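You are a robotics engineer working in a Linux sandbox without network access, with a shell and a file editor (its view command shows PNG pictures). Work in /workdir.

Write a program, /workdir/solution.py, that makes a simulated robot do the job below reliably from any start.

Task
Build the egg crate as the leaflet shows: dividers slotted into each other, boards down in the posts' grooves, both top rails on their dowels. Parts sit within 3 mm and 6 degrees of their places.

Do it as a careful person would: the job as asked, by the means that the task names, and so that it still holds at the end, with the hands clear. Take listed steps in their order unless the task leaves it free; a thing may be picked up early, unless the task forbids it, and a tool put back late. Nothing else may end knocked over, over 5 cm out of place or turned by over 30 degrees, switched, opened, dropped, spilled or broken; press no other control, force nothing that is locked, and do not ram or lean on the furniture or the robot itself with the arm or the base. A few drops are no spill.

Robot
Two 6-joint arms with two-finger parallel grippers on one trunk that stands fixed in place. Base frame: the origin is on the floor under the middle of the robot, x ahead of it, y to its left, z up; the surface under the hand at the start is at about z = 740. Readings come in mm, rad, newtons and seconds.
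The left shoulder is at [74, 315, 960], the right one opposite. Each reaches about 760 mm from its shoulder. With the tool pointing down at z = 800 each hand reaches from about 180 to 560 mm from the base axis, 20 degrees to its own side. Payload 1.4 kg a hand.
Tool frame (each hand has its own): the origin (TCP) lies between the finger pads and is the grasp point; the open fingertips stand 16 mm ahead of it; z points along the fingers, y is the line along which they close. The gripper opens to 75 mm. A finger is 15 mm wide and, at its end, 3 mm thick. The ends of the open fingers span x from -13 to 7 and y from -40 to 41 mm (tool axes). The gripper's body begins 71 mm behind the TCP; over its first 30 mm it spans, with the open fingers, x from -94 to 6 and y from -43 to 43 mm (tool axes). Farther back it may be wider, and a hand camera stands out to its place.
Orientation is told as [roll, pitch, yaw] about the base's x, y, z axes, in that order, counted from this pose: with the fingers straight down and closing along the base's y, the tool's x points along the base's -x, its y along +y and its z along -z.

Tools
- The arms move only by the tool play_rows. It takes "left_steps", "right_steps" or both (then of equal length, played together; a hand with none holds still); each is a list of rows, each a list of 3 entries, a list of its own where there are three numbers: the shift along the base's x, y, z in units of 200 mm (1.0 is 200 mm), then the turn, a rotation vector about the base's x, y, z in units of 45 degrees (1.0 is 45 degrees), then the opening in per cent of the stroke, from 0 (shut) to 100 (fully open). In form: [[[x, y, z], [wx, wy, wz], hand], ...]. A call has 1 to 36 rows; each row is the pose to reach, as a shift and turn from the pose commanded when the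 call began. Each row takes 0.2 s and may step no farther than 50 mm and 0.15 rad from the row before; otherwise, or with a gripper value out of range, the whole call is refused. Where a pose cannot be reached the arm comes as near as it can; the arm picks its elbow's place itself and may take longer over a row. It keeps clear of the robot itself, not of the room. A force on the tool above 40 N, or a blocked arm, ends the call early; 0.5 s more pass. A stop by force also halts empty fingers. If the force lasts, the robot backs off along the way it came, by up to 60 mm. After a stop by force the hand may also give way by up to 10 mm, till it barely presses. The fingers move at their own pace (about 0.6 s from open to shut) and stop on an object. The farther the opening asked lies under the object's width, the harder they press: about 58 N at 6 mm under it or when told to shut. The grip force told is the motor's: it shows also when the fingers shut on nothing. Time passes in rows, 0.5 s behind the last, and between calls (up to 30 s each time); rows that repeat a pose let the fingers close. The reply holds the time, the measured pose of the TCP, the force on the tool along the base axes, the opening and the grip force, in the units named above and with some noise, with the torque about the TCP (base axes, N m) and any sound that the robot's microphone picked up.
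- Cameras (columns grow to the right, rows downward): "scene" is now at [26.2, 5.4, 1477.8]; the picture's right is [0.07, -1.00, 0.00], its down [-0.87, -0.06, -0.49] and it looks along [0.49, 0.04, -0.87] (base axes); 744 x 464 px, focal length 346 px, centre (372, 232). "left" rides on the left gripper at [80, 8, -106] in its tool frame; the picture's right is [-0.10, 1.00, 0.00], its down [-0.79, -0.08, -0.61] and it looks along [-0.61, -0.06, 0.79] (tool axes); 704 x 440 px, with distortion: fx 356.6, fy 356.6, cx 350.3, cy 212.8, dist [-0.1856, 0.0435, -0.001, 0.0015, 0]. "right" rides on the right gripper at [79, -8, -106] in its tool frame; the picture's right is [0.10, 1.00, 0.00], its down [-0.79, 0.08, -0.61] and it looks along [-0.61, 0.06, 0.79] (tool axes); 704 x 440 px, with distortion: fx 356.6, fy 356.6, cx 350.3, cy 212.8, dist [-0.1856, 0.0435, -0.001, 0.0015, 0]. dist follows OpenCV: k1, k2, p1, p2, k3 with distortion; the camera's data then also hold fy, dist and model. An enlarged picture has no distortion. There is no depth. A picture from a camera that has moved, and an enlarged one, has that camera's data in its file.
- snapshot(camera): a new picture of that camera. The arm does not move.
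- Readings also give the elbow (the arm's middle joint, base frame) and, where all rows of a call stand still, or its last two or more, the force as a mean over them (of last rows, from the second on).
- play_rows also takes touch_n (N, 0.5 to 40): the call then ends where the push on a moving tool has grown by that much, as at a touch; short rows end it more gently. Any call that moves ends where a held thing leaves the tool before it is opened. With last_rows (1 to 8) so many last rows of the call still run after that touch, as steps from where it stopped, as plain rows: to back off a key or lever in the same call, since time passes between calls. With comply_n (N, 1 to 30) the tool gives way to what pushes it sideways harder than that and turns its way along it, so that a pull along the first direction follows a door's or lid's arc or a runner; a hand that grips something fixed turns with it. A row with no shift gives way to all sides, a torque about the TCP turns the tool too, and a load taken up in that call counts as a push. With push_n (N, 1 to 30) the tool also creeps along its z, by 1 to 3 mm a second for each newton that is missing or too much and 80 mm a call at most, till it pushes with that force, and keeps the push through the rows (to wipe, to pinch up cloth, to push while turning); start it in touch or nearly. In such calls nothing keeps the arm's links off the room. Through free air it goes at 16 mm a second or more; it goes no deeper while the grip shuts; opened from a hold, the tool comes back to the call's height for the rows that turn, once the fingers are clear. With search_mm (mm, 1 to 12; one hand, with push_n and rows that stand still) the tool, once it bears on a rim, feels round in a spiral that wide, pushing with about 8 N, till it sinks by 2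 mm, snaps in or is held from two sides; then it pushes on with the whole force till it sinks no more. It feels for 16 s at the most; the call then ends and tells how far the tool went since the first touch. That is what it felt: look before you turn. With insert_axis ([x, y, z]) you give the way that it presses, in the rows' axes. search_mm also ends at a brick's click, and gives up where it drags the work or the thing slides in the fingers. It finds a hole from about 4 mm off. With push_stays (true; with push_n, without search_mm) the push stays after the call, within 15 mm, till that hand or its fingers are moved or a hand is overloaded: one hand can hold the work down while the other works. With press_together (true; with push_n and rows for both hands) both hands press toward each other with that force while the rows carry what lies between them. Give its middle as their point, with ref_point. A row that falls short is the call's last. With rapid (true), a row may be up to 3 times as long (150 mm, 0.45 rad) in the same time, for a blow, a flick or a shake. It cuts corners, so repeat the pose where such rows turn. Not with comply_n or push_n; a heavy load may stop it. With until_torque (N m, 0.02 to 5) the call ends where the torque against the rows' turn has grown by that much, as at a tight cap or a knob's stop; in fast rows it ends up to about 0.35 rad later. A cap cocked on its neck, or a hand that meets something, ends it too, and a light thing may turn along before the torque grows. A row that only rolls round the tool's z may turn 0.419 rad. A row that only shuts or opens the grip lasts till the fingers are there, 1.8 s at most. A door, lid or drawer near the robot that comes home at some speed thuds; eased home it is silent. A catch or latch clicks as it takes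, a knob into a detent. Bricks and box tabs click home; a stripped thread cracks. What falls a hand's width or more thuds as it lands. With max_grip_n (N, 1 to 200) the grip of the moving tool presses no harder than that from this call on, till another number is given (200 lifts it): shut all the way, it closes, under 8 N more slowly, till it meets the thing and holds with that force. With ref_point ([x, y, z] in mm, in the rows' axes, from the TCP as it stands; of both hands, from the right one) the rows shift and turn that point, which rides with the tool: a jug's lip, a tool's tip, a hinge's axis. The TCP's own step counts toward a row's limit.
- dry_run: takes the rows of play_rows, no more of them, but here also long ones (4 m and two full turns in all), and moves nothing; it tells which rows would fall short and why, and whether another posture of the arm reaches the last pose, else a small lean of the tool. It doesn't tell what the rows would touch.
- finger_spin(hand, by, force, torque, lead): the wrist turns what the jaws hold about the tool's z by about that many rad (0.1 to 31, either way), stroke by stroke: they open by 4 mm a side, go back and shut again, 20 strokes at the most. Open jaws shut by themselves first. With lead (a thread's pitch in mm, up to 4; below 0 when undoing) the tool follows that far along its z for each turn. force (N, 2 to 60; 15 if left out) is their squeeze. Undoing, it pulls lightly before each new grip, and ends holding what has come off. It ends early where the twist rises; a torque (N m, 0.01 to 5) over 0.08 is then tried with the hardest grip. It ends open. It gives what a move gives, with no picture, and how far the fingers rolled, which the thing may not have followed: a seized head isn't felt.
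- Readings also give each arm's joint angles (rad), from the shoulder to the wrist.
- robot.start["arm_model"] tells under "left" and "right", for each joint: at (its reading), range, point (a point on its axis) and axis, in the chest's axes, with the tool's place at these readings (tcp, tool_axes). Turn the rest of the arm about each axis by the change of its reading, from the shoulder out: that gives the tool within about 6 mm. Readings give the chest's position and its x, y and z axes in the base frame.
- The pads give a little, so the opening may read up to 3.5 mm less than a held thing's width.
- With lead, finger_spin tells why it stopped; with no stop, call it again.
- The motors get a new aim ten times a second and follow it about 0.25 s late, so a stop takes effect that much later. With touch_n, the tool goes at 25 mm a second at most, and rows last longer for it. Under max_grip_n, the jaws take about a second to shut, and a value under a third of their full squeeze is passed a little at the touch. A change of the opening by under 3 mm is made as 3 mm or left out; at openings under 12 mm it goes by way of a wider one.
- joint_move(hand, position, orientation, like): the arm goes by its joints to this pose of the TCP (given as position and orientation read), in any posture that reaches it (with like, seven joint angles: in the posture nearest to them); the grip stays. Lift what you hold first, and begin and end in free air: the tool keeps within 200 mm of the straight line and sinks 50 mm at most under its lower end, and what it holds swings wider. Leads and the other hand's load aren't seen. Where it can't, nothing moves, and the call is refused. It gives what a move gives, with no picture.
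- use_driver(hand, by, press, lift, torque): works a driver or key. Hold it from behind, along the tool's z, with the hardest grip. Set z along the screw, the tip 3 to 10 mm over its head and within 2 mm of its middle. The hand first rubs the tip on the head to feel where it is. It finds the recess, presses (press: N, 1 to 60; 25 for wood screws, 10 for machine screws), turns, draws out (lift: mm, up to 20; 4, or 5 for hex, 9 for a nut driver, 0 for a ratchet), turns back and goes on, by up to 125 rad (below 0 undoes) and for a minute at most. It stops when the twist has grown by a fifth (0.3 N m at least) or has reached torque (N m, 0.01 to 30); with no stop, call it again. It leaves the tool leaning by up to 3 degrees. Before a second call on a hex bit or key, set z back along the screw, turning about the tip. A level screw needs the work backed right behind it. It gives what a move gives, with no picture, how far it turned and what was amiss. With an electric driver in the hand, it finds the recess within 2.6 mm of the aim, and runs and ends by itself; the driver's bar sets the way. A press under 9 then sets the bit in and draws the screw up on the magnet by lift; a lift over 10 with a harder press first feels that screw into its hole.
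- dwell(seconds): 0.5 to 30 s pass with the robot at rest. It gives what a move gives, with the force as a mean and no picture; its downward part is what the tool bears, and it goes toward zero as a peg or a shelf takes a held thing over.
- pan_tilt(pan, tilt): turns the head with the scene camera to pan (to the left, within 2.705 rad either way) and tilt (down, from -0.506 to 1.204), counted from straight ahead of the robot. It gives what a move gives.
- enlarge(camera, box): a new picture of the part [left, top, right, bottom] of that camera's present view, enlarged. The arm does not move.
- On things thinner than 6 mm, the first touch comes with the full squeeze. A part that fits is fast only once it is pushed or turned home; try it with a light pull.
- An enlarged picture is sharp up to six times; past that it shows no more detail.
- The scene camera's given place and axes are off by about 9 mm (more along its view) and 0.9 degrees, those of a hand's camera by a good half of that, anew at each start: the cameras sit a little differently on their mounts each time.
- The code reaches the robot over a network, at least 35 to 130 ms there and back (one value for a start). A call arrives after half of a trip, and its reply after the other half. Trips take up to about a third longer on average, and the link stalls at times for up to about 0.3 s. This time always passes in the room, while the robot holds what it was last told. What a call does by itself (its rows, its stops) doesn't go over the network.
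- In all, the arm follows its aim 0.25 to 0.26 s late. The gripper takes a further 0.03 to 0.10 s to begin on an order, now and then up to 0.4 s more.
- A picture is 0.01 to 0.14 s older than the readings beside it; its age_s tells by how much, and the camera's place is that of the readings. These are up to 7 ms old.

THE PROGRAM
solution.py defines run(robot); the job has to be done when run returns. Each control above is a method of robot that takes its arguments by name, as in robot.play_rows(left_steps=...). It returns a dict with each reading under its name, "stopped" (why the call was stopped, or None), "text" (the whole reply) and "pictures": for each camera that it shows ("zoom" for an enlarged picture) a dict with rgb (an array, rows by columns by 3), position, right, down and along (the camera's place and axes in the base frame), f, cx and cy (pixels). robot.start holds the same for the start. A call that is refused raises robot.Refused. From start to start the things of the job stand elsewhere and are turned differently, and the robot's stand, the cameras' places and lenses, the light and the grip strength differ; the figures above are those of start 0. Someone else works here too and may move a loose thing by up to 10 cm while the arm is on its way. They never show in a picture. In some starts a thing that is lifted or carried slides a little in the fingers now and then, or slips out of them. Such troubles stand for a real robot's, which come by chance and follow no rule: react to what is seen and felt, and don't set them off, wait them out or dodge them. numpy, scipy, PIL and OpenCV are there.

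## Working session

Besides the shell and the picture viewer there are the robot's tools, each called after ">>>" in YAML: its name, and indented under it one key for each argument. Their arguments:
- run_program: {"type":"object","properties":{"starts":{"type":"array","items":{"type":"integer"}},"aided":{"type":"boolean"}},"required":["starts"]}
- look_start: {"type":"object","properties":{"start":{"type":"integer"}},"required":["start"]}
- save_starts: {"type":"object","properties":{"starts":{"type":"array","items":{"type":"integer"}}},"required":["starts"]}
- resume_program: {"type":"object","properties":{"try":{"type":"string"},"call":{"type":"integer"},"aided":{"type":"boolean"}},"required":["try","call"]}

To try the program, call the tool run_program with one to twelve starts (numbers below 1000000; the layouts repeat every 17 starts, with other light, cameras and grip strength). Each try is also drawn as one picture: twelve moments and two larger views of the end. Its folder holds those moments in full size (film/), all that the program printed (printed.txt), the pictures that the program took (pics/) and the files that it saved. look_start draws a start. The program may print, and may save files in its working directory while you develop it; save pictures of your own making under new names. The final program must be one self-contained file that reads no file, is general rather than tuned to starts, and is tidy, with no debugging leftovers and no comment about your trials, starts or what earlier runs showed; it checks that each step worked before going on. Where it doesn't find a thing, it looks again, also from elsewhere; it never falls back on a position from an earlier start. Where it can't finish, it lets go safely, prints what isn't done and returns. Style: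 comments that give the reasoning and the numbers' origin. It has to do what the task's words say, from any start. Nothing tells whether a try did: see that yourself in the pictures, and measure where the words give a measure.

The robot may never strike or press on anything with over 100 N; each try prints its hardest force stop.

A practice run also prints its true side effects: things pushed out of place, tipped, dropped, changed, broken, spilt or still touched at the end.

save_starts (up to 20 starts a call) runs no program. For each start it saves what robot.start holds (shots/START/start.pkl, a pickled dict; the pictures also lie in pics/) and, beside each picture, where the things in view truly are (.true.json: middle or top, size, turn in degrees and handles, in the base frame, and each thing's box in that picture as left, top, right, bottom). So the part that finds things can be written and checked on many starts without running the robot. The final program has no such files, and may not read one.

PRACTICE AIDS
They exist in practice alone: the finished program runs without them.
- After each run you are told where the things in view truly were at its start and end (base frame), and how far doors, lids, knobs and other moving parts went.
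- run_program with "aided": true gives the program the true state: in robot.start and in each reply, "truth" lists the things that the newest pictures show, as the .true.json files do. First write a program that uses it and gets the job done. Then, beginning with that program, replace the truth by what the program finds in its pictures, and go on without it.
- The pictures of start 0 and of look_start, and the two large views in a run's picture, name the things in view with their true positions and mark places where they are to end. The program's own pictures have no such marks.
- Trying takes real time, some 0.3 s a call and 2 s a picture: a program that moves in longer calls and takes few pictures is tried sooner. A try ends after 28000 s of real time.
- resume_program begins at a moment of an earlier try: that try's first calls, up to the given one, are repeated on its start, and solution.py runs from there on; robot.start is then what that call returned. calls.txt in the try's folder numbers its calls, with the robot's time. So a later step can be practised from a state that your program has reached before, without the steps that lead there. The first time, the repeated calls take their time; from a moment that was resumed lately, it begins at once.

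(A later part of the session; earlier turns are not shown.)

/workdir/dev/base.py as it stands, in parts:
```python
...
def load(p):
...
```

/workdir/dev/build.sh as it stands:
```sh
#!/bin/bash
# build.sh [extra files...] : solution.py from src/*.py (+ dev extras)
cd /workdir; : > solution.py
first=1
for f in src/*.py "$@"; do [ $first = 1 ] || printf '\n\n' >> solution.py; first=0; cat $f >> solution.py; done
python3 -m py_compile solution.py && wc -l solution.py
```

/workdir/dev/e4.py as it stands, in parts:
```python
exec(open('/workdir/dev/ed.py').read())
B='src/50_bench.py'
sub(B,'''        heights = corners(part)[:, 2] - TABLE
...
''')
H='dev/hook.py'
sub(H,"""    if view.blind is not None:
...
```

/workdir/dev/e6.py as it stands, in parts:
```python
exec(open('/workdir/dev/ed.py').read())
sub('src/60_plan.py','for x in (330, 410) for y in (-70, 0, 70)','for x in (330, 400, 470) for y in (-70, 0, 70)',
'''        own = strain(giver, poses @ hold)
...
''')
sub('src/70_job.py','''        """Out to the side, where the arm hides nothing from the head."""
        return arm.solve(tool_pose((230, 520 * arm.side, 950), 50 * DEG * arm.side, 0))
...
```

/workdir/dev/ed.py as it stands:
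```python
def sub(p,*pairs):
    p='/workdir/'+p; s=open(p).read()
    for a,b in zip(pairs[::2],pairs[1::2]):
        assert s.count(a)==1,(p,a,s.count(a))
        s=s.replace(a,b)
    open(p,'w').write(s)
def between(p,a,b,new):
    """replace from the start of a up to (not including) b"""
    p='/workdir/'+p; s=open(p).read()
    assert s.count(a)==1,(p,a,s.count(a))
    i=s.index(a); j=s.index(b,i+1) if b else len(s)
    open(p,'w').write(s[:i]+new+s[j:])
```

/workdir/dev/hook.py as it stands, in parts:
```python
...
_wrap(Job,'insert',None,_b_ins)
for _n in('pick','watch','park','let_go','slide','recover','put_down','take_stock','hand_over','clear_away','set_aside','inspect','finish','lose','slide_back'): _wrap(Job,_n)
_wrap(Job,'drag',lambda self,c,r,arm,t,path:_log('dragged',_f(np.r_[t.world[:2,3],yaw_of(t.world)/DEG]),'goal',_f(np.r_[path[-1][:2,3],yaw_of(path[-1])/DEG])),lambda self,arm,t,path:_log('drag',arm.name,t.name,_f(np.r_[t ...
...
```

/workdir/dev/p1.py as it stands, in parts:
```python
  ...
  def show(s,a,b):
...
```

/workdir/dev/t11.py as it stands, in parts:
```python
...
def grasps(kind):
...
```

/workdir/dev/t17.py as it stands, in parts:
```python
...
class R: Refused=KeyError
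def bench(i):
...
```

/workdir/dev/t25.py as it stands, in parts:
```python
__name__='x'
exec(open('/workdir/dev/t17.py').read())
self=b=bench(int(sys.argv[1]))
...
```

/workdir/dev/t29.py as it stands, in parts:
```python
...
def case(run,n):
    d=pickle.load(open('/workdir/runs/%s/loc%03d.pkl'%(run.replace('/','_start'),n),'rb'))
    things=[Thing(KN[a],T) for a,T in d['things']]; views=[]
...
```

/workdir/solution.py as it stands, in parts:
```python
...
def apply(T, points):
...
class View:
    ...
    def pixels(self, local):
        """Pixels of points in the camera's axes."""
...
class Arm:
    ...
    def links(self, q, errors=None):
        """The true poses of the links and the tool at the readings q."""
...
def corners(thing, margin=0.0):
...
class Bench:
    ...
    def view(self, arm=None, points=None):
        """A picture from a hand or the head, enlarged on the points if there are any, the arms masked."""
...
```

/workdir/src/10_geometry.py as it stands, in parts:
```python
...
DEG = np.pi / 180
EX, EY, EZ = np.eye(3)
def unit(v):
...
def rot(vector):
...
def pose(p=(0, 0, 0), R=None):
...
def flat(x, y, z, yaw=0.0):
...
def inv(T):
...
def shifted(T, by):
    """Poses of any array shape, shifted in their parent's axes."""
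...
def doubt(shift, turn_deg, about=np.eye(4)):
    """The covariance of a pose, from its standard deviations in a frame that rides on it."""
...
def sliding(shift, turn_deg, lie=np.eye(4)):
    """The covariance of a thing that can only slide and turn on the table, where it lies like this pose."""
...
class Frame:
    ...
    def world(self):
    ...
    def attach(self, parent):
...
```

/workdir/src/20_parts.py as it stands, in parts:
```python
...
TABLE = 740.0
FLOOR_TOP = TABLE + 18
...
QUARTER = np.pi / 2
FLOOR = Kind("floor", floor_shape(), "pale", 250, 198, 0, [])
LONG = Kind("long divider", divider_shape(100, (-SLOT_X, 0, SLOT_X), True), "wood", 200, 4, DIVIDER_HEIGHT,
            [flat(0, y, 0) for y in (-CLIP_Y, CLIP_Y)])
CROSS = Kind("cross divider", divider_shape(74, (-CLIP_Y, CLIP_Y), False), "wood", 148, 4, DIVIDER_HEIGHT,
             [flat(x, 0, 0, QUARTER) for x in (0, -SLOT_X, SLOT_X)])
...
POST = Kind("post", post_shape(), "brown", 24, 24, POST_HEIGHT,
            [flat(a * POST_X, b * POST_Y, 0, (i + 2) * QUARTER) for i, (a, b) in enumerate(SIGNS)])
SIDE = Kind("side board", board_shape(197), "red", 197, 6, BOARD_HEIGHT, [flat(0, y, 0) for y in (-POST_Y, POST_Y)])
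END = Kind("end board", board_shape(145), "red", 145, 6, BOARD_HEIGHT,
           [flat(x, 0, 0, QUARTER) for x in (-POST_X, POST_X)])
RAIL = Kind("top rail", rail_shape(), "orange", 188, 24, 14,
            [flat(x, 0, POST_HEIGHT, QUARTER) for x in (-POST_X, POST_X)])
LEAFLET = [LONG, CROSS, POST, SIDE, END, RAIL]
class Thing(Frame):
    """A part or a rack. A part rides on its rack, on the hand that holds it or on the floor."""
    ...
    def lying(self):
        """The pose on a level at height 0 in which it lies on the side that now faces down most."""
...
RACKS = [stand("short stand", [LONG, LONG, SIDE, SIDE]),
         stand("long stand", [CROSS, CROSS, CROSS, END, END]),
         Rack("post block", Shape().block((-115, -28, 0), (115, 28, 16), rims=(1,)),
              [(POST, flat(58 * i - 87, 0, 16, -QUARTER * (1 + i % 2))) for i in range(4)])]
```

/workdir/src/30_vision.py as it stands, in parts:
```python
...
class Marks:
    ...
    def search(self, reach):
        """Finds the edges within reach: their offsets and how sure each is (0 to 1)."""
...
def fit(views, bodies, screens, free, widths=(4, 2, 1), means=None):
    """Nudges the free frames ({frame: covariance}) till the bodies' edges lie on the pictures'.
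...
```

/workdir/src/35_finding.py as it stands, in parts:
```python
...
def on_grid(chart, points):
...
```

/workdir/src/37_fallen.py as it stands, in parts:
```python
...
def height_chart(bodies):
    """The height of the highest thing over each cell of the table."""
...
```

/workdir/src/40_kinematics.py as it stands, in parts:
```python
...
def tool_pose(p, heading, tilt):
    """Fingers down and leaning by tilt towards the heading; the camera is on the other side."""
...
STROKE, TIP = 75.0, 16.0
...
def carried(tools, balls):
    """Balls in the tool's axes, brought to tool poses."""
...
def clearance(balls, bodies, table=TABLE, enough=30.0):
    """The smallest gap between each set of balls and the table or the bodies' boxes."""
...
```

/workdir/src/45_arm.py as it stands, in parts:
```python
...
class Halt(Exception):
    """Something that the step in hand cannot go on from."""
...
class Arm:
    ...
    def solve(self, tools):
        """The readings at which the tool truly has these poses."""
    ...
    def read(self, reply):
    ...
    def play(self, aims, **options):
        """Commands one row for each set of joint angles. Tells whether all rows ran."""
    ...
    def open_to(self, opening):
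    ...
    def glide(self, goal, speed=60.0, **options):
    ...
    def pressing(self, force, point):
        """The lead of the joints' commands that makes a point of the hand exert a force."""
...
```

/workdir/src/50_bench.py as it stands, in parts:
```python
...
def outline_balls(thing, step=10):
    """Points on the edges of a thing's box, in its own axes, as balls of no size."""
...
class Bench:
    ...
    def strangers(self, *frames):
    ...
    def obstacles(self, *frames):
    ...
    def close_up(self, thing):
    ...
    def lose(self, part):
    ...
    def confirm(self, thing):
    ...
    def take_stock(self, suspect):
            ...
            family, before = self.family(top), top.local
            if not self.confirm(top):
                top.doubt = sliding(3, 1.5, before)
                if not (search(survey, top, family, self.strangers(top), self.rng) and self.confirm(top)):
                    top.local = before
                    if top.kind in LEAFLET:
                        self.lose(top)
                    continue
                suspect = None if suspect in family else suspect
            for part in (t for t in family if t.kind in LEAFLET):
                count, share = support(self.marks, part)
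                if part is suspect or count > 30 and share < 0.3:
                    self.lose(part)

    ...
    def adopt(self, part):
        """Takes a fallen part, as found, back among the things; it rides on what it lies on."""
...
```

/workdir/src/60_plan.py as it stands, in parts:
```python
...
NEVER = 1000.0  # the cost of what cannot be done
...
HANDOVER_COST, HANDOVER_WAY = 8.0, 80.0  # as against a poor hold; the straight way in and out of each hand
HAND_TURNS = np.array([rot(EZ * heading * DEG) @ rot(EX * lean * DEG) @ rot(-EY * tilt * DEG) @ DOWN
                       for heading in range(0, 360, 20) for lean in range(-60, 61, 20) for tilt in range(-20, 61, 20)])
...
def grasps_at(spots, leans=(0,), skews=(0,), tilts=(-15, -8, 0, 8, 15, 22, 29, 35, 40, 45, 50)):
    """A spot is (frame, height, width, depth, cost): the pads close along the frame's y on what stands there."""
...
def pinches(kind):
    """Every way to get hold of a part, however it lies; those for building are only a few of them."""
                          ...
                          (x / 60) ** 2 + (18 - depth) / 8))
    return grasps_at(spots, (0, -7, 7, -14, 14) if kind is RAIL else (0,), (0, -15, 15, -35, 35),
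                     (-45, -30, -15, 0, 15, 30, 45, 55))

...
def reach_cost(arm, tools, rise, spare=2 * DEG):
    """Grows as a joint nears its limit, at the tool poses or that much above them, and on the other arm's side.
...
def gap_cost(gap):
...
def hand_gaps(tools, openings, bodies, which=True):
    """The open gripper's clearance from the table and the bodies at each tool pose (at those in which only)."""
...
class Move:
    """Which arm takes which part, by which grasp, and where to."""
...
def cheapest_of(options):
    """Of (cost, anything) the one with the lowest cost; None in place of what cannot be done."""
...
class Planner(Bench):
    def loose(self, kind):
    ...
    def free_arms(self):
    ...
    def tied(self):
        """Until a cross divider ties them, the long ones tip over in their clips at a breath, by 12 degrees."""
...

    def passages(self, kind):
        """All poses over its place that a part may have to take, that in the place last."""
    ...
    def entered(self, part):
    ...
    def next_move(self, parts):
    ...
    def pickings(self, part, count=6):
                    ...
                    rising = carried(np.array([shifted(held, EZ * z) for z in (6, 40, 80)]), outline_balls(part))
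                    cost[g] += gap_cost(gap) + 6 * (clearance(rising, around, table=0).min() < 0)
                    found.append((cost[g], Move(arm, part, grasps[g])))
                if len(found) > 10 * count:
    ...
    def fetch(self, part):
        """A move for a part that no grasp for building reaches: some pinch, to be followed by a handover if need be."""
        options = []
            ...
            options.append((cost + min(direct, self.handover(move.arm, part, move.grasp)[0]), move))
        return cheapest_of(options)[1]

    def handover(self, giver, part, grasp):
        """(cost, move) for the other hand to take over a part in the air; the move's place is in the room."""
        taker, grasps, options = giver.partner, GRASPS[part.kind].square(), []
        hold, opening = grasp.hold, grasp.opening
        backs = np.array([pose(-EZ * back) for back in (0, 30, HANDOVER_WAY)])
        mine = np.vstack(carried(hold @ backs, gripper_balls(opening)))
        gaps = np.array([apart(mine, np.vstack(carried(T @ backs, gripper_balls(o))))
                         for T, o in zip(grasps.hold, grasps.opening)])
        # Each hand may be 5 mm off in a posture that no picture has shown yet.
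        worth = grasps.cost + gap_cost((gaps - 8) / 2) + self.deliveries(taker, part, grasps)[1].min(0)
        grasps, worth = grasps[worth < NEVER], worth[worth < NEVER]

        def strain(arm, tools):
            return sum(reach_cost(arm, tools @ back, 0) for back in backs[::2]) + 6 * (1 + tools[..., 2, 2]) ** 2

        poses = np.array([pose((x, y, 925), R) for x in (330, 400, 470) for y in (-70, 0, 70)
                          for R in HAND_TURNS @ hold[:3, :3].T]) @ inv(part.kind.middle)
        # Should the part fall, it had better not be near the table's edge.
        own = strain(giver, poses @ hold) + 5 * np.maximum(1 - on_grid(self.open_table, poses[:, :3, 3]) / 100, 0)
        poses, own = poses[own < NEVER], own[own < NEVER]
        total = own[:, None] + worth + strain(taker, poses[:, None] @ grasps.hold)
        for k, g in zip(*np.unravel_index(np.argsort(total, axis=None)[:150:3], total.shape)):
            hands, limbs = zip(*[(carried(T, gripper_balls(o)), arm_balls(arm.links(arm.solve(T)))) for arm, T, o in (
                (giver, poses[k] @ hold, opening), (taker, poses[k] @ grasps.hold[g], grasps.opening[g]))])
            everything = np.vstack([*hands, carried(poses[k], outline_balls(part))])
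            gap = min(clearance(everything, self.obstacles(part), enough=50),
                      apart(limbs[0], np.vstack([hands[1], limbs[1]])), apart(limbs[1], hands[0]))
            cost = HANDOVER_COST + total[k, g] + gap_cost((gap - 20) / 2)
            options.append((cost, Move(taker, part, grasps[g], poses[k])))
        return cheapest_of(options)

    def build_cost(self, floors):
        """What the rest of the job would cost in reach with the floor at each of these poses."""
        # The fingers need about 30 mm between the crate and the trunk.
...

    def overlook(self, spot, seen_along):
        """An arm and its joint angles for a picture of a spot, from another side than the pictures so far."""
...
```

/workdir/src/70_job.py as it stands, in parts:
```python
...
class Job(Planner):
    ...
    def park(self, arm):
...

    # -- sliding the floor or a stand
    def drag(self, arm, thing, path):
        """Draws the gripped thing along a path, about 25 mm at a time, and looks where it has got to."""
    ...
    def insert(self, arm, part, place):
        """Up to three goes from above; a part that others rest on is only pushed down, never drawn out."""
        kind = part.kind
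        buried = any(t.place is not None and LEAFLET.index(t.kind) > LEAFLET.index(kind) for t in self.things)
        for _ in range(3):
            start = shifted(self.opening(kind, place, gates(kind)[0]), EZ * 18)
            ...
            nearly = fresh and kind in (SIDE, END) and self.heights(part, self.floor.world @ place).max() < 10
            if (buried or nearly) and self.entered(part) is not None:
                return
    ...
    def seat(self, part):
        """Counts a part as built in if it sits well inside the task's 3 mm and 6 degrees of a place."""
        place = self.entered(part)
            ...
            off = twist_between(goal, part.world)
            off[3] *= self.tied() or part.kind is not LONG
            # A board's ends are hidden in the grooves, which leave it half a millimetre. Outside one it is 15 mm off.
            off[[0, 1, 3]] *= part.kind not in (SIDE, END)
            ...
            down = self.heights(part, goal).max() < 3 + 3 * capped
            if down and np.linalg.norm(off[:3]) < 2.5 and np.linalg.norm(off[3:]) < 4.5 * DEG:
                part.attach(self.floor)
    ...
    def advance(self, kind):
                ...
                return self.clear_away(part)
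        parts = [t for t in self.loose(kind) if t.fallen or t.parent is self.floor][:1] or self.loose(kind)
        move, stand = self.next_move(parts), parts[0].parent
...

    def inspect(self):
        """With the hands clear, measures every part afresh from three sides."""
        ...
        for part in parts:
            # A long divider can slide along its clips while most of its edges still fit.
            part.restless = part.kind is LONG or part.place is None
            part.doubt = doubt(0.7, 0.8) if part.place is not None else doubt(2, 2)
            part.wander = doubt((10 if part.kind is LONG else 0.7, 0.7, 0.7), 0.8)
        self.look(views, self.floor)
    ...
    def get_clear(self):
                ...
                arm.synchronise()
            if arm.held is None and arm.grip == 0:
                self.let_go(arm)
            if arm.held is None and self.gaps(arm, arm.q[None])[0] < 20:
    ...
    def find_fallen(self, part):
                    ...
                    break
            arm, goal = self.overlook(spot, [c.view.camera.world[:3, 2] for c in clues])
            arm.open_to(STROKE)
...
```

```bash
cd /workdir && export OMP_NUM_THREADS=1 && cp dev/bak/src_028/37_fallen.py src/ && python3 - <<'E'
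import sys; sys.path.insert(0,'dev')
from ed import *
between('src/60_plan.py','    def overlook(self, spot, seen_along):',None,
'''    def overlook(self, part, seen_along):
        """An arm and its joint angles for a picture of a part, from another side than the pictures so far.

        Seen edge-on, a board could be anywhere in its plane, so a view of its face is better."""
        spot, face = (part.world @ part.kind.middle)[:3, 3], part.world[:3, part.kind.size.argmin()]
        # The clear part of the picture lies a little towards the tool's -x.
        tools = np.array([tool_pose(spot, heading * DEG, tilt * DEG) @ pose((30, 0, -200 / np.cos(tilt * DEG)))
                          for heading in range(0, 360, 30) for tilt in (0, 15, 30, 45)])
        along = tools[:, :3, 2]
        liking = 4 * (np.minimum(cdist(along, seen_along).min(1), 0.7) + np.minimum(np.abs(along @ face), 0.5)
                      - along[:, 2] - 1)
        cost, q, arm = min(((*self.best_view(arm, tools, liking), arm) for arm in self.free_arms()),
                           key=lambda option: option[0])
        if cost > NEVER / 2:
            raise Halt(f"no hand gets a view of the {part.name}")
        return arm, q
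''')
sub('src/70_job.py','self.overlook(spot, [c','self.overlook(part, [c')

# pinches, pickings, fetch, stroke
sub('src/60_plan.py',
'''HAND_TURNS = ''','''RISKY = 40.0  # the cost of a pinch that may knock a neighbour over
HAND_TURNS = ''',
'''    return grasps_at(spots, (0, -7, 7, -14, 14) if kind is RAIL else (0,), (0, -15, 15, -35, 35),
                     (-45, -30, -15, 0, 15, 30, 45, 55))''',
'''    return grasps_at(spots, (0, -7, 7, -14, 14), (0, -15, 15, -35, 35), (-45, -30, -15, 0, 15, 30, 45, 55))''',
'''                    cost[g] += gap_cost(gap) + 6 * (clearance(rising, around, table=0).min() < 0)
''','''                    # A fallen part and the hand may each be some millimetres off.
                    astray = np.array([shifted(tools[g] @ pose(-EZ * 4), 5 * way) for way in (EX, EY, -EX, -EY)])
                    cost[g] += gap_cost(gap) + 6 * (clearance(rising, around, table=0).min() < 0)
                    cost[g] += RISKY * (hand_gaps(astray, grasps.opening[[g] * 4], around).min() < -0.5)
''',
'''        """A move for a part that no grasp for building reaches: some pinch, to be followed by a handover if need be."""''',
'''        """(cost, move) for a part that no grasp for building reaches: some pinch, and then a handover if need be."""''',
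'''        return cheapest_of(options)[1]

    def handover(''','''        return cheapest_of(options)

    def stroke(self, part):
        """A move that draws a part out into the open with shut fingers on its top; the grasp is the tool's pose."""
        start, around, options = part.local, self.obstacles(part), []
        middle = part.world @ part.kind.middle
        axis = np.abs(middle[2, :3]).argmax()
        top = middle[:3, 3] + middle[:3, axis] * np.sign(middle[2, axis]) * part.kind.size[axis] / 2
        tools = np.array([pose(top - R[:, 2] * TIP + EZ * 7 * abs(R[2, 0]), R) for R in HAND_TURNS])
        outline = carried(shifted(part.world, EZ * 2), outline_balls(part))
        least = min(clearance(outline, around, table=0), 3) - 2
        for way, heading in product((40, 80, 130), range(0, 360, 30)):
            shift = way * rot(EZ * heading * DEG)[:, 0]
            swept = outline + np.outer(np.arange(1, 9) / 8, (*shift, 0))[:, None]
            room = clearance(swept, around, table=0, enough=50)
            if room.min() < least or room[-1] < 10 or on_grid(self.open_table, swept[..., :3]).min() < 15:
                continue
            ends = np.array([[shifted(T, s * shift) for T in tools] for s in (0, 0.5, 1)])
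            for arm in self.free_arms():
                cost = reach_cost(arm, ends, 25).max(0) + 3 * (1 + tools[:, 2, 2])
                for T in shifted(ends, EZ * 4):
                    cost += gap_cost(hand_gaps(T, np.zeros(len(T)), around, cost < NEVER)) / 3
                # The arms reach best about 330 mm ahead of their shoulders.
                far = np.linalg.norm((top + shift - arm.shoulder[:3, 3] - EX * 330)[:2])
                options.append((cost.min() + way / 60 + far / 40 + 6 * (1 - room[-1] / 50) ** 2,
                                Move(arm, part, inv(part.world) @ tools[cost.argmin()], shift)))
        for cost, move in sorted(options, key=lambda option: option[0])[:6]:
            part.local = start @ inv(part.world) @ shifted(part.world, move.place)
            good = cost < NEVER / 3 and cheapest_of(self.pickings(part))[0] < RISKY
            part.local = start
            if good:
                return move
        return None

    def handover(''')

sub('src/70_job.py',
'''    # -- sliding the floor or a stand
''','''    def rake(self, part):
        """Draws a fallen part to where it can be pinched, if there is a way. It has to be looked for again there."""
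        move = self.stroke(part)
        if move is None:
            return False
        arm = move.arm
        self.park(arm.partner)
        arm.open_to(0)
        self.travel(arm, arm.solve(shifted(part.world @ move.grasp, EZ * 25)))
        for height in (8, 0):
            self.study(arm, part)
            arm.glide(shifted(part.world @ move.grasp, EZ * height), 40)
        # The pads hold better on wood than wood does on the table, so 5 N on top take the part along.
        press = arm.pressing(-5 * EZ, arm.hand.world[:3, 3])
        arm.play([arm.q + press] * 3)
        arm.glide(shifted(part.world @ move.grasp, move.place), 40,
                  push=press + arm.pressing(2 * unit(move.place), arm.hand.world[:3, 3]))
        self.lose(part)
        part.local = shifted(part.local, move.place)
        self.lift(arm, 30)
        arm.open_to(STROKE)
        return True

    # -- sliding the floor or a stand
''',
'''        kind = part.kind
        buried = any(t.place is not None and LEAFLET.index(t.kind) > LEAFLET.index(kind) for t in self.things)
''','''        kind = part.kind
''',
'''            if (buried or nearly) and''','''            if (self.buried(part) or nearly) and''',
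'''        """Counts a part as built in if it sits well inside the task's 3 mm and 6 degrees of a place."""''',
'''        """Counts a part as built in if it sits inside the task's 3 mm and 6 degrees, well inside if still free."""''',
'''            off[3] *= self.tied() or part.kind is not LONG
''','''            # A long divider is free to tip, till the cross dividers hold it better than its hidden ends show.
            off[0 if self.tied() else 3] *= part.kind is not LONG
''',
'''            if down and np.linalg.norm(off[:3]) < 2.5 and np.linalg.norm(off[3:]) < 4.5 * DEG:''',
'''            mm, degrees = (3, 6) if self.buried(part) else (2.5, 4.5)
            if down and np.linalg.norm(off[:3]) < mm and np.linalg.norm(off[3:]) < degrees * DEG:''',
'''            # A long divider can slide along its clips while most of its edges still fit.
            part.restless = part.kind is LONG or part.place is None
''','''            # A long divider that is not tied can slide along its clips while most of its edges still fit.
            slides = part.kind is LONG and not self.tied()
            part.restless = slides or part.place is None
''',
'''doubt((10 if part.kind is LONG else 0.7, 0.7, 0.7), 0.8)''','''doubt((10 if slides else 0.7, 0.7, 0.7), 0.8)''',
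'''            if arm.held is None and arm.grip == 0:
''','''            if arm.held and self.buried(arm.held) and self.entered(arm.held) is not None:
                arm.held.attach(self.floor)
                arm.held = None
            if arm.held is None and arm.grip == 0:
''')
between('src/70_job.py','        parts = [t for t in self.loose(kind) if t.fallen or t.parent is self.floor][:1]','    def inspect(self):',
'''        strays = [[t] for t in self.loose(kind) if t.fallen or t.parent is self.floor]
        for parts in filter(None, strays + [[t for t in self.loose(kind) if [t] not in strays]]):
            move, stand = self.next_move(parts), parts[0].parent
            if move is None:
                if parts not in strays and stand and stand.kind in RACKS[:2] and self.bring_in(stand):
                    return
                cost, move = self.fetch(parts[0])
                if cost > RISKY and parts[0].fallen and stand is not self.floor and self.rake(parts[0]):
                    return
            if move:
                self.watch(move.arm.partner)
                self.pick(move)
                return self.deliver(move.arm, move.place)
        self.work_place = None
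        raise Halt(f"no {kind.name} is in reach")

''')
sub('src/60_plan.py','''    def passages(self, kind):''','''    def buried(self, part):
        """Whether parts of a later step are in, which may rest on this one."""
        return any(t.place is not None and LEAFLET.index(t.kind) > LEAFLET.index(part.kind) for t in self.things)

    def passages(self, kind):''')
sub('src/50_bench.py','''            if not self.confirm(top):
                top.doubt = sliding(3, 1.5, before)
                if not (search(survey, top, family, self.strangers(top), self.rng) and self.confirm(top)):
                    top.local = before
                    if top.kind in LEAFLET:
                        self.lose(top)
                    continue
                suspect = None if suspect in family else suspect
''','''            if not self.confirm(top):
                top.doubt = sliding(3, 1.5, before)
                if search(survey, top, family, self.strangers(top), self.rng) and self.confirm(top):
                    suspect = None if suspect in family else suspect
                else:
                    # A rack that has not moved may fail to show because its parts have.
                    top.local = before
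                    self.marks, _ = fit([self.close_up(top)], self.things, self.things, {top: sliding(1, 0.3)}, (1,))
                    if top.kind in LEAFLET:
                        self.lose(top)
                        continue
''')
sub('dev/hook.py',"'lose','slide_back')","'lose','slide_back','rake')")
E
cat dev/t17.py | head -60
```

```text
exec(open('/workdir/dev/base.py').read())
class R: Refused=KeyError
def bench(i):
    r=R(); r.start=pickle.load(open(f'/workdir/shots/{i}/start.pkl','rb')); b=Job(r)
    b.things=layout(i); b.floor=[t for t in b.things if t.kind is FLOOR][0]
    for a in b.arms: a.errors[:]=0; a.errors[12]=float(__import__("os").environ.get("SH",0))
    p=r.start['pictures']['scene']; v=View(p,Frame(given_pose(p))); b.open_table=Survey(v).open_table(b.things)
    for a in b.arms: go(b,a,b.rest_angles(a),False)
    return b
def go(b,a,q,plan=True):
    if plan:
        pass
    a.q=q; a.hand.local=a.links(q)[-1]
def fmt(T): return '(%d,%d,%d)'%(T[0,3],T[1,3],yaw_of(T)/DEG)
# a kinematic stand-in for the robot
def _follow(a,path,*k,**kw): a.q=np.array(path[-1]); a.hand.local=a.links(a.q)[-1]; return True
Arm.follow=_follow; Arm.play=lambda a,aims,**k:True; Arm.synchronise=lambda a:None; Arm.settle=lambda a,goal,*k:(_follow(a,[a.solve(goal)]),0)[1]
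def _open(a,o): a.width=min(o,75) if o else a.last
Arm.open_to=_open
Job.view=lambda *a,**k:None; Job.look=lambda *a,**k:None; Job.turn_to_fit=lambda *a,**k:None; Job.inspect=lambda s:None
_grip=Job.grip
def grip(s,arm,t,g,*a):
    arm.last=g.width-1; _grip(s,arm,t,g,*a); slant=np.linalg.norm(rotvec((inv(g.hold)@g.take)[:3,:3]))/DEG
    print(' %s:%s%.1f%s'%(t.name[:2],arm.name[0],g.cost,'/%.0f'%slant if slant>1 else ''),end='')
Job.grip=grip
_ins=Job.insert
def ins(s,arm,part,place): _ins(s,arm,part,place); print("e%d"%(arm.q[2]/DEG) if arm.q[2]<-30*DEG else "",end="")
Job.insert=ins
def drag(s,arm,t,path): hold=inv(t.world)@arm.hand.world; t.local=path[-1]; _follow(arm,[arm.solve(t.world@hold)]); print(fmt(t.world),end='')
Job.drag=drag
Job.thread=lambda s,arm,part,place:_follow(arm,[arm.solve(s.floor.world@place@inv(part.local))])
_ho=Job.hand_over
def ho(s,m): print(' HO',end=''); _ho(s,m)
Job.hand_over=ho
if __name__=='__main__':
  for i in map(int,sys.argv[1:]):
    b=bench(i); t0=time.time(); print(i,end='')
    try: b.build()
    except Halt as e: print('  HALT',e)
    print(' left',len(b.undone()),'t %.1f'%(time.time()-t0),flush=True)
```

```bash
cd /workdir && export OMP_NUM_THREADS=1 && cat > dev/t33.py <<'E'
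exec(open('/workdir/dev/t17.py').read().split("if __name__")[0])
KN={k.name:k for k in LEAFLET+RACKS+[FLOOR]}
def state(run,n):
    d=pickle.load(open('/workdir/runs/%s/loc%03d.pkl'%(run.replace('/','_start'),n),'rb'))
    b=bench(int(run.split('/')[1])%17); b.things=[Thing(KN[a],T) for a,T in d['things']]; b.floor=b.things[0]; b.open_table=d['open']
    for t in b.things:
        if t.kind in LEAFLET:
            for r in b.things:
                if r.kind in RACKS and any(k is t.kind and np.linalg.norm((r.world@L-t.world)[:3,3])<8 for k,L in r.kind.stock): t.attach(r)
            if t.parent is None: b.seat(t)
    p=Thing(KN[d['kind']],d['T']); p.fallen=True; b.missing.append(p); b.adopt(p); return b,p
if __name__=='__main__':
  for a in sys.argv[1:]:
    run,n=a.split(':'); b,p=state(run,int(n)); t0=time.time()
    print(a,p.name,len(pinches(p.kind).cost),'%.1fs'%(time.time()-t0),end=' '); t0=time.time()
    print('pick',[round(c,1) for c,m in b.pickings(p)][::3],'%.1fs'%(time.time()-t0),end=' '); t0=time.time()
    print('next',b.next_move([p]) is not None,'fetch %.1f'%b.fetch(p)[0],'%.1fs'%(time.time()-t0),end=' '); t0=time.time()
    m=b.stroke(p); print('stroke',m and (m.arm.name,m.place.round(),(p.world@m.grasp)[:3,2].round(2)),'%.1fs'%(time.time()-t0),flush=True)
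E
(python3 dev/t33.py 028/63:3 028/64:3 028/67:3 028/67:6 & python3 dev/t33.py 028/69:3 028/72:3 028/65:3 028/70:2; wait)
```

```text
028/63:3 long divider 21888 0.1s pick [np.float64(5.0), np.float64(8.8)] 0.5s next False fetch 15.6 3.0s stroke None 0.1s
028/69:3 post 12800 0.1s pick [np.float64(12.5), np.float64(16.3)] 0.2s next False fetch 25.5 3.5s stroke None 0.3s
028/64:3 long divider 21888 0.0s pick [np.float64(6.1), np.float64(6.8), np.float64(9.5), np.float64(10.1)] 0.7s next False fetch 15.3 5.1s stroke ('left', array([-40., -69.,   0.]), array([-0.,  0., -1.])) 1.4s
028/72:3 cross divider 14720 0.1s pick [np.float64(10.1), np.float64(10.6), np.float64(6.3), np.float64(6.9)] 0.6s next False fetch 15.4 6.7s stroke None 0.1s
028/67:3 long divider 21888 0.0s pick [np.float64(1.2), np.float64(1.5), np.float64(7.4), np.float64(9.2)] 0.5s next False fetch 11.0 4.9s stroke None 0.1s
028/65:3 post 12800 0.0s pick [np.float64(2.2), np.float64(2.9)] 0.3s next False fetch 14.3 3.3s stroke ('left', array([ 69., -40.,   0.]), array([ 0.66,  0.21, -0.72])) 1.8s
028/67:6 post 12800 0.1s pick [np.float64(10.3), np.float64(11.1)] 0.1s next False fetch 22.1 2.7s stroke ('left', array([-130.,    0.,    0.]), array([ 0.56, -0.32, -0.77])) 2.1s
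028/70:2 top rail 25600 0.2s pick [np.float64(0.0), np.float64(0.2), np.float64(1.3), np.float64(1.8)] 0.8s next False fetch 11.6 7.6s stroke ('left', array([-40.,   0.,   0.]), array([ 0.,  0., -1.])) 5.6s
```

```bash
cd /workdir && export OMP_NUM_THREADS=1 && cat > dev/t34.py <<'E'
exec(open('/workdir/dev/t33.py').read().split("if __name__=='__main__':\n  for a")[0])
ims=[]
for a in sys.argv[1:]:
    run,n=a.split(':'); b,part=state(run,int(n)); around=b.obstacles(part)
    outline = carried(shifted(part.world, EZ * 2), outline_balls(part)); print(a,'start',clearance(outline, around, table=0))
    for way in (40,80,130):
        s=''
        for heading in range(0,360,30):
            shift = way * rot(EZ * heading * DEG)[:, 0]
            swept = outline + np.outer(np.arange(1, 9) / 8, (*shift, 0))[:, None]
            room = clearance(swept, around, table=0, enough=50); s+=' %d/%d/%d'%(room.min(),room[-1],on_grid(b.open_table, swept[..., :3]).min())
        print(way,s)
    ch=height_chart(b.things); im=np.clip((ch-TABLE)*2+40*(ch>TABLE)+30*(b.open_table>15),0,255).astype(np.uint8); im=cv2.cvtColor(im,8)
    for p in outline: im[int((p[0]-60)/5),int((p[1]+800)/5)]=(0,0,255)
    ims.append(cv2.resize(im[::-1,::-1][30:],None,fx=2,fy=2,interpolation=0))
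cv2.imwrite('dev/a.png',np.vstack([np.hstack(ims[i:i+2]) for i in (0,2)]))
E
python3 dev/t34.py 028/63:3 028/67:3 028/72:3 028/69:3
```

```text
028/63:3 start -1.8178660452122122
40  -1/-1/71 -2/-2/71 -2/-2/71 -3/-3/66 -1/-1/47 -1/5/33 -7/-7/28 -8/-8/33 -8/-8/47 -8/-8/66 -7/-7/71 -1/1/71
80  -2/-1/76 -2/-2/76 -3/-3/71 -3/-2/54 -1/-1/23 -3/-1/0 -7/-6/0 -8/-8/0 -8/-8/28 -8/-8/66 -8/-8/71 -2/-2/76
130  -2/0/85 -2/-2/81 -3/0/76 -3/-3/33 -3/-3/0 -2/7/0 -7/11/0 -8/-8/0 -8/-8/4 -8/-8/66 -8/-8/76 -2/-1/81
028/67:3 start 6.099506025512162
40  -2/-2/38 5/5/33 6/6/33 6/9/33 7/9/14 8/9/0 8/9/0 7/8/0 6/6/14 5/5/33 5/6/33 -2/-2/33
80  -2/-1/42 -1/0/38 6/6/38 6/8/25 9/11/0 9/29/0 8/29/0 8/11/0 6/7/0 5/5/33 -1/-1/38 -2/-2/38
130  -2/-2/47 -2/-2/42 0/0/38 7/9/4 9/41/0 9/26/0 8/25/0 8/26/0 6/8/0 1/1/33 -2/-1/38 -2/-2/42
028/72:3 start 3.2913383574942365
40  -3/-3/100 -3/-3/98 0/0/98 3/3/98 -5/-5/91 -5/-5/73 -5/-5/59 -5/-5/54 -4/-4/61 3/3/78 -1/-1/93 -2/-2/95
80  -3/-3/105 -3/-2/102 0/0/105 0/0/100 -5/-5/85 -5/5/50 -6/-3/23 -6/-6/13 -5/-5/27 -3/-3/59 -3/-3/98 -2/-2/98
130  -3/-2/95 -3/-2/109 -6/-6/107 -7/-7/105 -5/4/62 -5/-5/14 -6/-5/0 -6/1/0 -5/-5/0 -3/-3/36 -3/-3/95 -2/-2/102
028/69:3 start -3.9766148957366756
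40  -4/14/4 -5/12/18 -6/4/34 -8/-1/42 -8/-6/42 -6/-4/45 -5/-5/47 -4/-4/42 0/0/40 1/3/28 0/8/19 -1/12/4
80  0/50/0 -1/39/18 -4/14/36 -8/-5/45 -6/-5/49 -7/-7/49 -7/-7/51 -7/-7/47 -5/-5/25 -3/-3/0 4/15/0 0/40/0
130  5/50/0 2/50/18 -3/34/36 -7/4/47 -7/-7/53 -8/-7/56 -7/6/56 -7/-7/52 -7/-4/25 -6/4/0 5/36/0 6/50/0
```

View /workdir/dev/a.png

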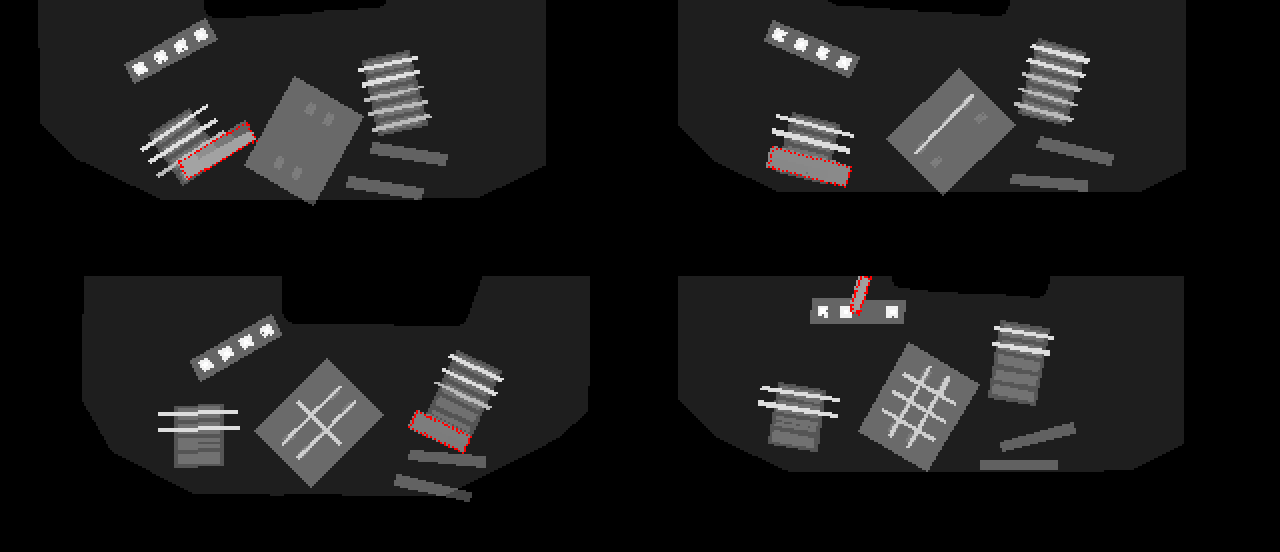

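```bash
cd /workdir && export OMP_NUM_THREADS=1 && cat > dev/t35.py <<'E'
exec(open('/workdir/dev/t17.py').read().split("if __name__")[0])
rng=np.random.default_rng(int(sys.argv[1])); kinds={'p':[POST],'b':[LONG,CROSS,SIDE,END,RAIL]}[sys.argv[2]]
for it in range(int(sys.argv[3])):
    i=rng.integers(17); b=bench(i); kind=kinds[rng.integers(len(kinds))]; ps=b.loose(kind); p=ps[rng.integers(len(ps))]; c=p.world[:2,3]; p.attach(None); p.fallen=True
    b.floor.local=flat(420,40,FLOOR_TOP,-40*DEG) if b.room_for(b.floor,flat(420,40,FLOOR_TOP,-40*DEG)[None])[0]>5 else b.floor.local
    p.local=pose(R=rot(EX*QUARTER)); lie=p.lying()
    for _ in range(500):
        p.local=flat(*(c+rng.normal(size=2)*80),TABLE,rng.uniform(0,6.3))@lie; o=carried(p.world,outline_balls(p))
        if clearance(o,b.strangers(p),table=0)>0 and on_grid(b.open_table,(p.world@kind.middle)[:3,3])>0: break
    cost=b.fetch(p)[0]; m=b.stroke(p) if cost>20 else 0
    print(i,kind.name,(p.world@kind.middle)[:2,3].round(),'fetch %.0f'%cost,'' if m==0 else 'RAKE' if m else 'none',flush=True)
E
(timeout 500 python3 dev/t35.py 1 p 40 > dev/o1.txt & timeout 500 python3 dev/t35.py 2 b 40 > dev/o2.txt; wait); for f in dev/o1.txt dev/o2.txt; do wc -l < $f; grep -E "RAKE|none" $f; done
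```

```text
40
8 post [637. 322.] fetch 25 RAKE
4 post [640.  19.] fetch 20 none
2 post [717. 430.] fetch 1000 none
4 post [608. 440.] fetch 20 none
12 post [709. 419.] fetch 25 RAKE
6 post [450. 349.] fetch 1000 none
5 post [684. 415.] fetch 1000 RAKE
0 post [749. 180.] fetch 26 none
12 post [736. 393.] fetch 23 RAKE
2 post [710. 431.] fetch 1000 none
40
14 cross divider [ 662. -342.] fetch 1000 RAKE
16 end board [ 663. -151.] fetch 21 none
7 side board [179. 233.] fetch 32 none
15 side board [249. 451.] fetch 30 none
11 end board [ 583. -467.] fetch 1000 none
2 side board [484. 432.] fetch 21 RAKE
7 end board [676. -71.] fetch 23 none
2 cross divider [ 597. -324.] fetch 1000 RAKE
1 cross divider [696. -10.] fetch 1000 none
2 cross divider [ 372. -389.] fetch 1000 none
```

```bash
cd /workdir && export OMP_NUM_THREADS=1 && cp -r src dev/bak/src_rake && python3 - <<'E'
import sys; sys.path.insert(0,'dev')
from ed import *
between('src/60_plan.py','    def stroke(self, part):','    def handover(','')
between('src/70_job.py','    def rake(self, part):','    # -- sliding the floor or a stand','')
sub('src/60_plan.py',
'''RISKY = 40.0  # the cost of a pinch that may knock a neighbour over
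''','',
'''                    # A fallen part and the hand may each be some millimetres off.
''','''                    # A fallen part and the hand may each be some millimetres off, and a neighbour topples easily.
''',
'cost[g] += RISKY * (','cost[g] += 12 * (',
'''        """(cost, move) for a part that no grasp for building reaches: some pinch, and then a handover if need be."""''',
'''        """A move for a part that no grasp for building reaches: some pinch, to be followed by a handover if need be."""''',
'''        return cheapest_of(options)

    def handover(''','''        return cheapest_of(options)[1]

    def handover(''')
sub('src/70_job.py',
'''            if move is None:
                if parts not in strays and stand and stand.kind in RACKS[:2] and self.bring_in(stand):
                    return
                cost, move = self.fetch(parts[0])
                if cost > RISKY and parts[0].fallen and stand is not self.floor and self.rake(parts[0]):
                    return
''','''            if move is None and parts not in strays and stand and stand.kind in RACKS[:2] and self.bring_in(stand):
                return
            move = move or self.fetch(parts[0])
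''',
'''        strays = [[t] for t in''','''        # What has fallen goes first, as it may lie on the others; if they are in its way, they do.
        strays = [[t] for t in''')
sub('dev/hook.py',"'lose','slide_back','rake')","'lose','slide_back')")
E
diff -r dev/bak/src_028 src | grep -c '^[<>]'; awk 'length>120' src/*.py; (python3 dev/t17.py 0 2 4 6 8 10 12 14 16 > dev/o1.txt & python3 dev/t17.py 1 3 5 7 9 11 13 15 > dev/o2.txt; wait); cat dev/o1.txt dev/o2.txt | cut -c1-260
```

```text
84
0 to:r1.0 fl:r0.3(460,0,135) lo:l0.6 lo:l0.4 cr:r0.5 cr:r0.5 cr:r0.3 po:l1.3 po:l1.6 po:l0.5 po:l1.3 si:l0.8 si:l0.6 en:r2.3/3 to:r1.1 lo:r0.0(432,-290,-81) en:r0.5 to:r0.5 to:r0.3 lo:r0.0(512,-250,-81) left 0 t 21.8
2 to:l0.9 fl:l0.3(460,60,-14) lo:l0.4 lo:l0.4 cr:r1.3 cr:r0.5 cr:r1.3 po:l1.3 po:l0.8 po:l1.3 po:l0.5 si:l0.8 si:l0.4 en:r0.8 en:r1.6 to:l0.0 to:r1.6 left 0 t 15.5
4 fl:r0.0(380,-20,-29) lo:l0.4 lo:l0.3 cr:r0.3 cr:r0.1 cr:r0.3 po:l0.1 po:l1.0 po:l0.5 po:l1.3 si:l0.6 si:l0.4 en:r0.1 en:r0.5 to:r0.0 to:r0.3 left 0 t 13.6
6 to:l1.0 to:r0.9 fl:l0.1(360,0,-90) lo:l0.3 lo:l0.3 cr:r0.3 cr:r2.0/3 to:r0.9 lo:r0.9(422,-261,-73) cr:r0.1 po:l1.0 po:l0.0 po:l0.3 po:l0.3 si:l0.3 si:l0.8 en:r0.5 en:r0.0 to:l0.0 to:r0.0 lo:r0.9(602,-201,-73) left 0 t 23.3
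8 to:r1.2 fl:l0.0(400,20,-29) lo:l0.3 lo:l0.3 cr:r0.3 cr:r0.3 cr:r0.3 po:l0.5 po:l0.3 po:l0.3 po:l0.8 si:l0.4 si:l0.4 en:r0.3 to:r0.9 lo:r0.0(428,-319,-90) en:r0.8 to:r0.1 to:r0.5 lo:r0.0(508,-319,-90) left 0 t 23.5
10 to:r0.9 fl:l0.1(400,20,135) lo:l0.3 lo:l0.3 cr:r0.3 cr:r0.3 cr:r0.3 po:l0.8 po:l1.3 po:l1.0 po:l0.5 si:l0.4 si:l0.4 en:r2.3/3 to:r0.9 lo:r0.0(423,-243,-93) en:r0.5 to:r0.3 to:r0.3 lo:r0.0(523,-243,-93) left 0 t 22.9
12 fl:l0.0(420,40,150) lo:l0.3 lo:l0.3 cr:r0.5 cr:r0.5 cr:r0.3 po:l1.6 po:l1.0 po:l1.0 po:l0.5 si:l0.4 si:l0.6 en:r1.9/3 to:r0.9 lo:r0.0(424,-252,-78) en:r0.8 to:r0.8 to:r0.3 lo:r0.0(524,-192,-78) left 0 t 19.8
14 fl:l0.0(380,20,-45) lo:l0.3 lo:l0.3 cr:r0.3 cr:r0.3 cr:r2.0/3 po:l0.5 po:l0.5 po:l0.8 po:l0.8 si:l0.4 si:l0.4 to:r0.9 lo:r0.5(412,-244,-85) en:r0.3 en:r0.3 to:r0.3 to:r0.3 lo:r0.5(572,-204,-85) left 0 t 21.4
16 fl:l0.1(420,20,135) lo:l0.4 lo:l0.3 cr:r0.5 cr:r0.3 cr:r0.3 po:l1.6 po:l0.5 po:l1.0 po:l1.0 si:l0.6 si:l0.4 en:r0.8 en:r3.3/3 to:r0.5 to:r0.3 left 0 t 13.3
1 fl:l0.0(400,100,149) lo:l0.3 lo:l0.3 cr:r0.8 cr:r0.5 cr:r0.5 po:l1.3 po:l1.0 po:l1.0 po:l0.8 si:l0.3 si:l0.3 en:r1.0 en:r3.3/3 to:r0.8 to:r0.6 left 0 t 13.6
3 to:r0.9 fl:l0.1(420,20,-45) lo:l0.3 lo:l0.4 cr:r0.5 cr:r0.3 cr:r0.3 po:l1.0 po:l0.8 po:l0.5 po:l1.0 si:l0.4 si:l0.6 en:r0.5 en:r2.7/3 to:r0.3 to:r0.5 left 0 t 18.3
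5 to:l1.2 fl:l0.3(400,40,119) lo:l0.3 lo:l0.3 cr:r0.5 cr:r0.3 cr:r0.3 po:l0.3 po:l1.0 po:l0.8 po:l0.3 si:l0.6 si:l0.3 en:r0.1 to:r0.9 lo:r0.0(407,-282,-83) en:r0.8 to:r0.3 to:l0.3 lo:r0.0(507,-242,-83) left 0 t 21.3
7 fl:l0.0(340,20,-179) lo:l0.3 lo:l0.3 cr:r0.3 cr:r0.3 cr:r0.1 po:l0.1 po:l0.0 po:l0.1 po:l0.8 si:l0.3 si:l0.6 en:r0.8 en:r0.0 to:r0.5 to:r3.8/14 left 0 t 16.7
9 to:l1.0 to:r1.0 fl:l0.0(380,60,149) lo:l0.3 lo:l0.3 cr:r0.5 cr:r0.3 cr:r0.3 po:l0.5 po:l0.3 po:l0.5 po:l0.3 si:l0.3 si:l0.3 en:r0.5 en:r0.3 to:r0.5 to:l0.1 left 0 t 22.1
11 to:r0.9 fl:r0.0(360,0,90) lo:l0.3 lo:l0.3 cr:r0.3 cr:r0.3 cr:r1.3 po:l0.3 po:l0.0 po:l1.0 po:l0.1 si:l0.8 si:l0.3 to:r0.9 lo:r0.6(431,-277,-71) en:r0.0 en:r0.8 to:r0.0 to:r0.5 lo:r0.6(591,-317,-71) left 0 t 21.5
13 to:r0.9 fl:l0.0(440,40,135) lo:l0.4 lo:l0.3 cr:r0.5 cr:r0.5 cr:r0.5 po:l1.0 po:l0.8 po:l0.5 po:l1.0 si:l0.6 si:l0.4 en:r0.5 lo:r0.0(420,-241,-83) en:r0.8 to:r0.5 to:r6.5/35 lo:r0.0(500,-221,-83) left 0 t 23.0
15 fl:l0.0(340,20,0) lo:l0.3 lo:l0.3 cr:r0.3 cr:r0.1 cr:r0.3 po:l0.8 po:l0.8 po:l0.3 po:l0.1 si:l0.4 si:l0.3 en:r0.1 en:r0.8 to:r3.8/14 to:r0.5 left 0 t 17.6
```

```bash
cd /workdir && export OMP_NUM_THREADS=1 && python3 - <<'E'
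import sys; sys.path.insert(0,'dev')
from ed import *
sub('src/60_plan.py',
'''        cost, q, arm = min(((*self.best_view(arm, tools, liking), arm) for arm in self.free_arms()),
                           key=lambda option: option[0])
        if cost > NEVER / 2:
            raise Halt(f"no hand gets a view of the {part.name}")
        return arm, q
''','''        return min(((*self.best_view(arm, tools, liking), arm) for arm in self.free_arms()), key=lambda view: view[0])
''',
'''"""An arm and its joint angles for a picture of a part,''','''"""(cost, joint angles, arm) for a picture of a part,''')
sub('src/70_job.py','''            arm, goal = self.overlook(part, [c.view.camera.world[:3, 2] for c in clues])
''','''            cost, goal, arm = self.overlook(part, [c.view.camera.world[:3, 2] for c in clues])
            if cost > NEVER / 2:
                continue
''')
E
cat > dev/t36.py <<'E'
exec(open('/workdir/dev/t33.py').read().split("if __name__=='__main__':\n  for a")[0])
for a in sys.argv[1:]:
    run,n=a.split(':'); b,p=state(run,int(n)); b.things.remove(p); seen=[unit(p.world[:3,3]-(26,5,1478))]
    for k in range(3):
        c,q,arm=b.overlook(p,seen); T=arm.links(q)[-1]; cam=T@arm.camera.local; seen.append(cam[:3,2])
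        v=b.wide[arm.name]; uv=v.pixels(apply(inv(cam),corners(p)))
        print(a,arm.name,'%.1f'%c,T[:3,2].round(2),T[:3,3].round(),uv.min(0).round(),uv.max(0).round())
E
python3 dev/t36.py 028/64:6 028/69:3 028/72:3 028/63:3; awk 'length>120' src/*.py; dev/build.sh dev/hook.py; grep -c INDUCED solution.py
```

```text
028/64:6 left -4.0 [ 0.43 -0.25 -0.87] [243. 423. 982.] [244.  50.] [444. 141.]
028/64:6 left -3.9 [ 0.13 -0.22 -0.97] [324. 423. 989.] [248.  33.] [462. 174.]
028/64:6 left -3.9 [ 0.22 -0.13 -0.97] [294. 393. 989.] [237.  71.] [450. 136.]
028/69:3 left -3.3 [ 0.61 -0.35 -0.71] [515. 359. 943.] [325.  47.] [374.  93.]
028/69:3 left -3.3 [ 0.61 -0.35 -0.71] [515. 359. 943.] [325.  47.] [374.  93.]
028/69:3 left -3.3 [ 0.61 -0.35 -0.71] [515. 359. 943.] [325.  47.] [374.  93.]
028/72:3 right -4.4 [ 0.13  0.22 -0.97] [ 319. -372.  946.] [316.   8.] [377. 163.]
028/72:3 right -4.4 [ 0.13  0.22 -0.97] [ 319. -372.  946.] [316.   8.] [377. 163.]
028/72:3 right -4.4 [ 0.13  0.22 -0.97] [ 319. -372.  946.] [316.   8.] [377. 163.]
028/63:3 left -4.2 [-0.   -0.26 -0.97] [372. 339. 956.] [252.   2.] [424. 157.]
028/63:3 left -4.2 [ 0.13 -0.22 -0.97] [331. 328. 956.] [306.  -8.] [383. 161.]
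028/63:3 left -4.2 [ 0.13 -0.22 -0.97] [331. 328. 956.] [306.  -8.] [383. 161.]
2863 solution.py
0
```

```bash
cd /workdir && export OMP_NUM_THREADS=1 && python3 - <<'E'
import sys; sys.path.insert(0,'dev')
from ed import *
sub('src/60_plan.py','def overlook(self, part, seen_along):','def overlook(self, part, seen_from):',
'pose((30, 0, -200 / np.cos(tilt * DEG)))','pose((60, 0, -190 / np.cos(tilt * DEG)))',
'''        along = tools[:, :3, 2]
        liking = 4 * (np.minimum(cdist(along, seen_along).min(1), 0.7) + np.minimum(np.abs(along @ face), 0.5)
                      - along[:, 2] - 1)
''','''        along = unit(spot - (tools @ self.left.camera.local)[:, :3, 3])
        novelty = np.minimum(cdist(along, unit(spot - np.array(seen_from))).min(1), 0.7)
        liking = 4 * (novelty + np.minimum(np.abs(along @ face), 0.5) - tools[:, 2, 2] - 1)
''')
sub('src/70_job.py','[c.view.camera.world[:3, 2] for c in clues]','[c.view.camera.world[:3, 3] for c in clues]')
sub('dev/t36.py','seen=[unit(p.world[:3,3]-(26,5,1478))]','seen=[(26,5,1478)]','seen.append(cam[:3,2])','seen.append(cam[:3,3])')
E
python3 dev/t36.py 028/64:6 028/69:3 028/72:3 028/63:3; awk 'length>120' src/*.py; dev/build.sh dev/hook.py; cp -r src dev/bak/src_029
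```

```text
028/64:6 left -4.6 [ 0.22 -0.13 -0.97] [271. 406. 971.] [243. 101.] [451. 176.]
028/64:6 left -3.7 [-0. -0. -1.] [366. 412. 987.] [281.  46.] [444. 235.]
028/64:6 right -3.4 [ 0.    0.71 -0.71] [366. 119. 944.] [280.  74.] [433. 147.]
028/69:3 left -3.2 [ 0.43 -0.25 -0.87] [567. 329. 924.] [325.  86.] [380. 148.]
028/69:3 left -2.0 [ 0.5   0.   -0.87] [545. 249. 924.] [335.  87.] [384. 147.]
028/69:3 left -1.0 [ 0.61  0.35 -0.71] [505. 132. 911.] [320.  85.] [398. 118.]
028/72:3 right -4.7 [ 0.  0. -1.] [ 330. -353.  943.] [315.  46.] [372. 207.]
028/72:3 right -3.9 [ 0.43  0.25 -0.87] [ 220. -381.  913.] [275.  50.] [396. 170.]
028/72:3 right -3.6 [ 0.  0. -1.] [ 360. -241.  943.] [288.  45.] [414. 207.]
028/63:3 left -4.7 [ 0.13 -0.22 -0.97] [318. 351. 938.] [311.  39.] [385. 188.]
028/63:3 right -3.8 [ 0.    0.5  -0.87] [372.  95. 923.] [266.  20.] [400. 188.]
028/63:3 left -3.7 [ 0.5  -0.   -0.87] [211. 257. 923.] [269.  80.] [465. 151.]
2863 solution.py
```

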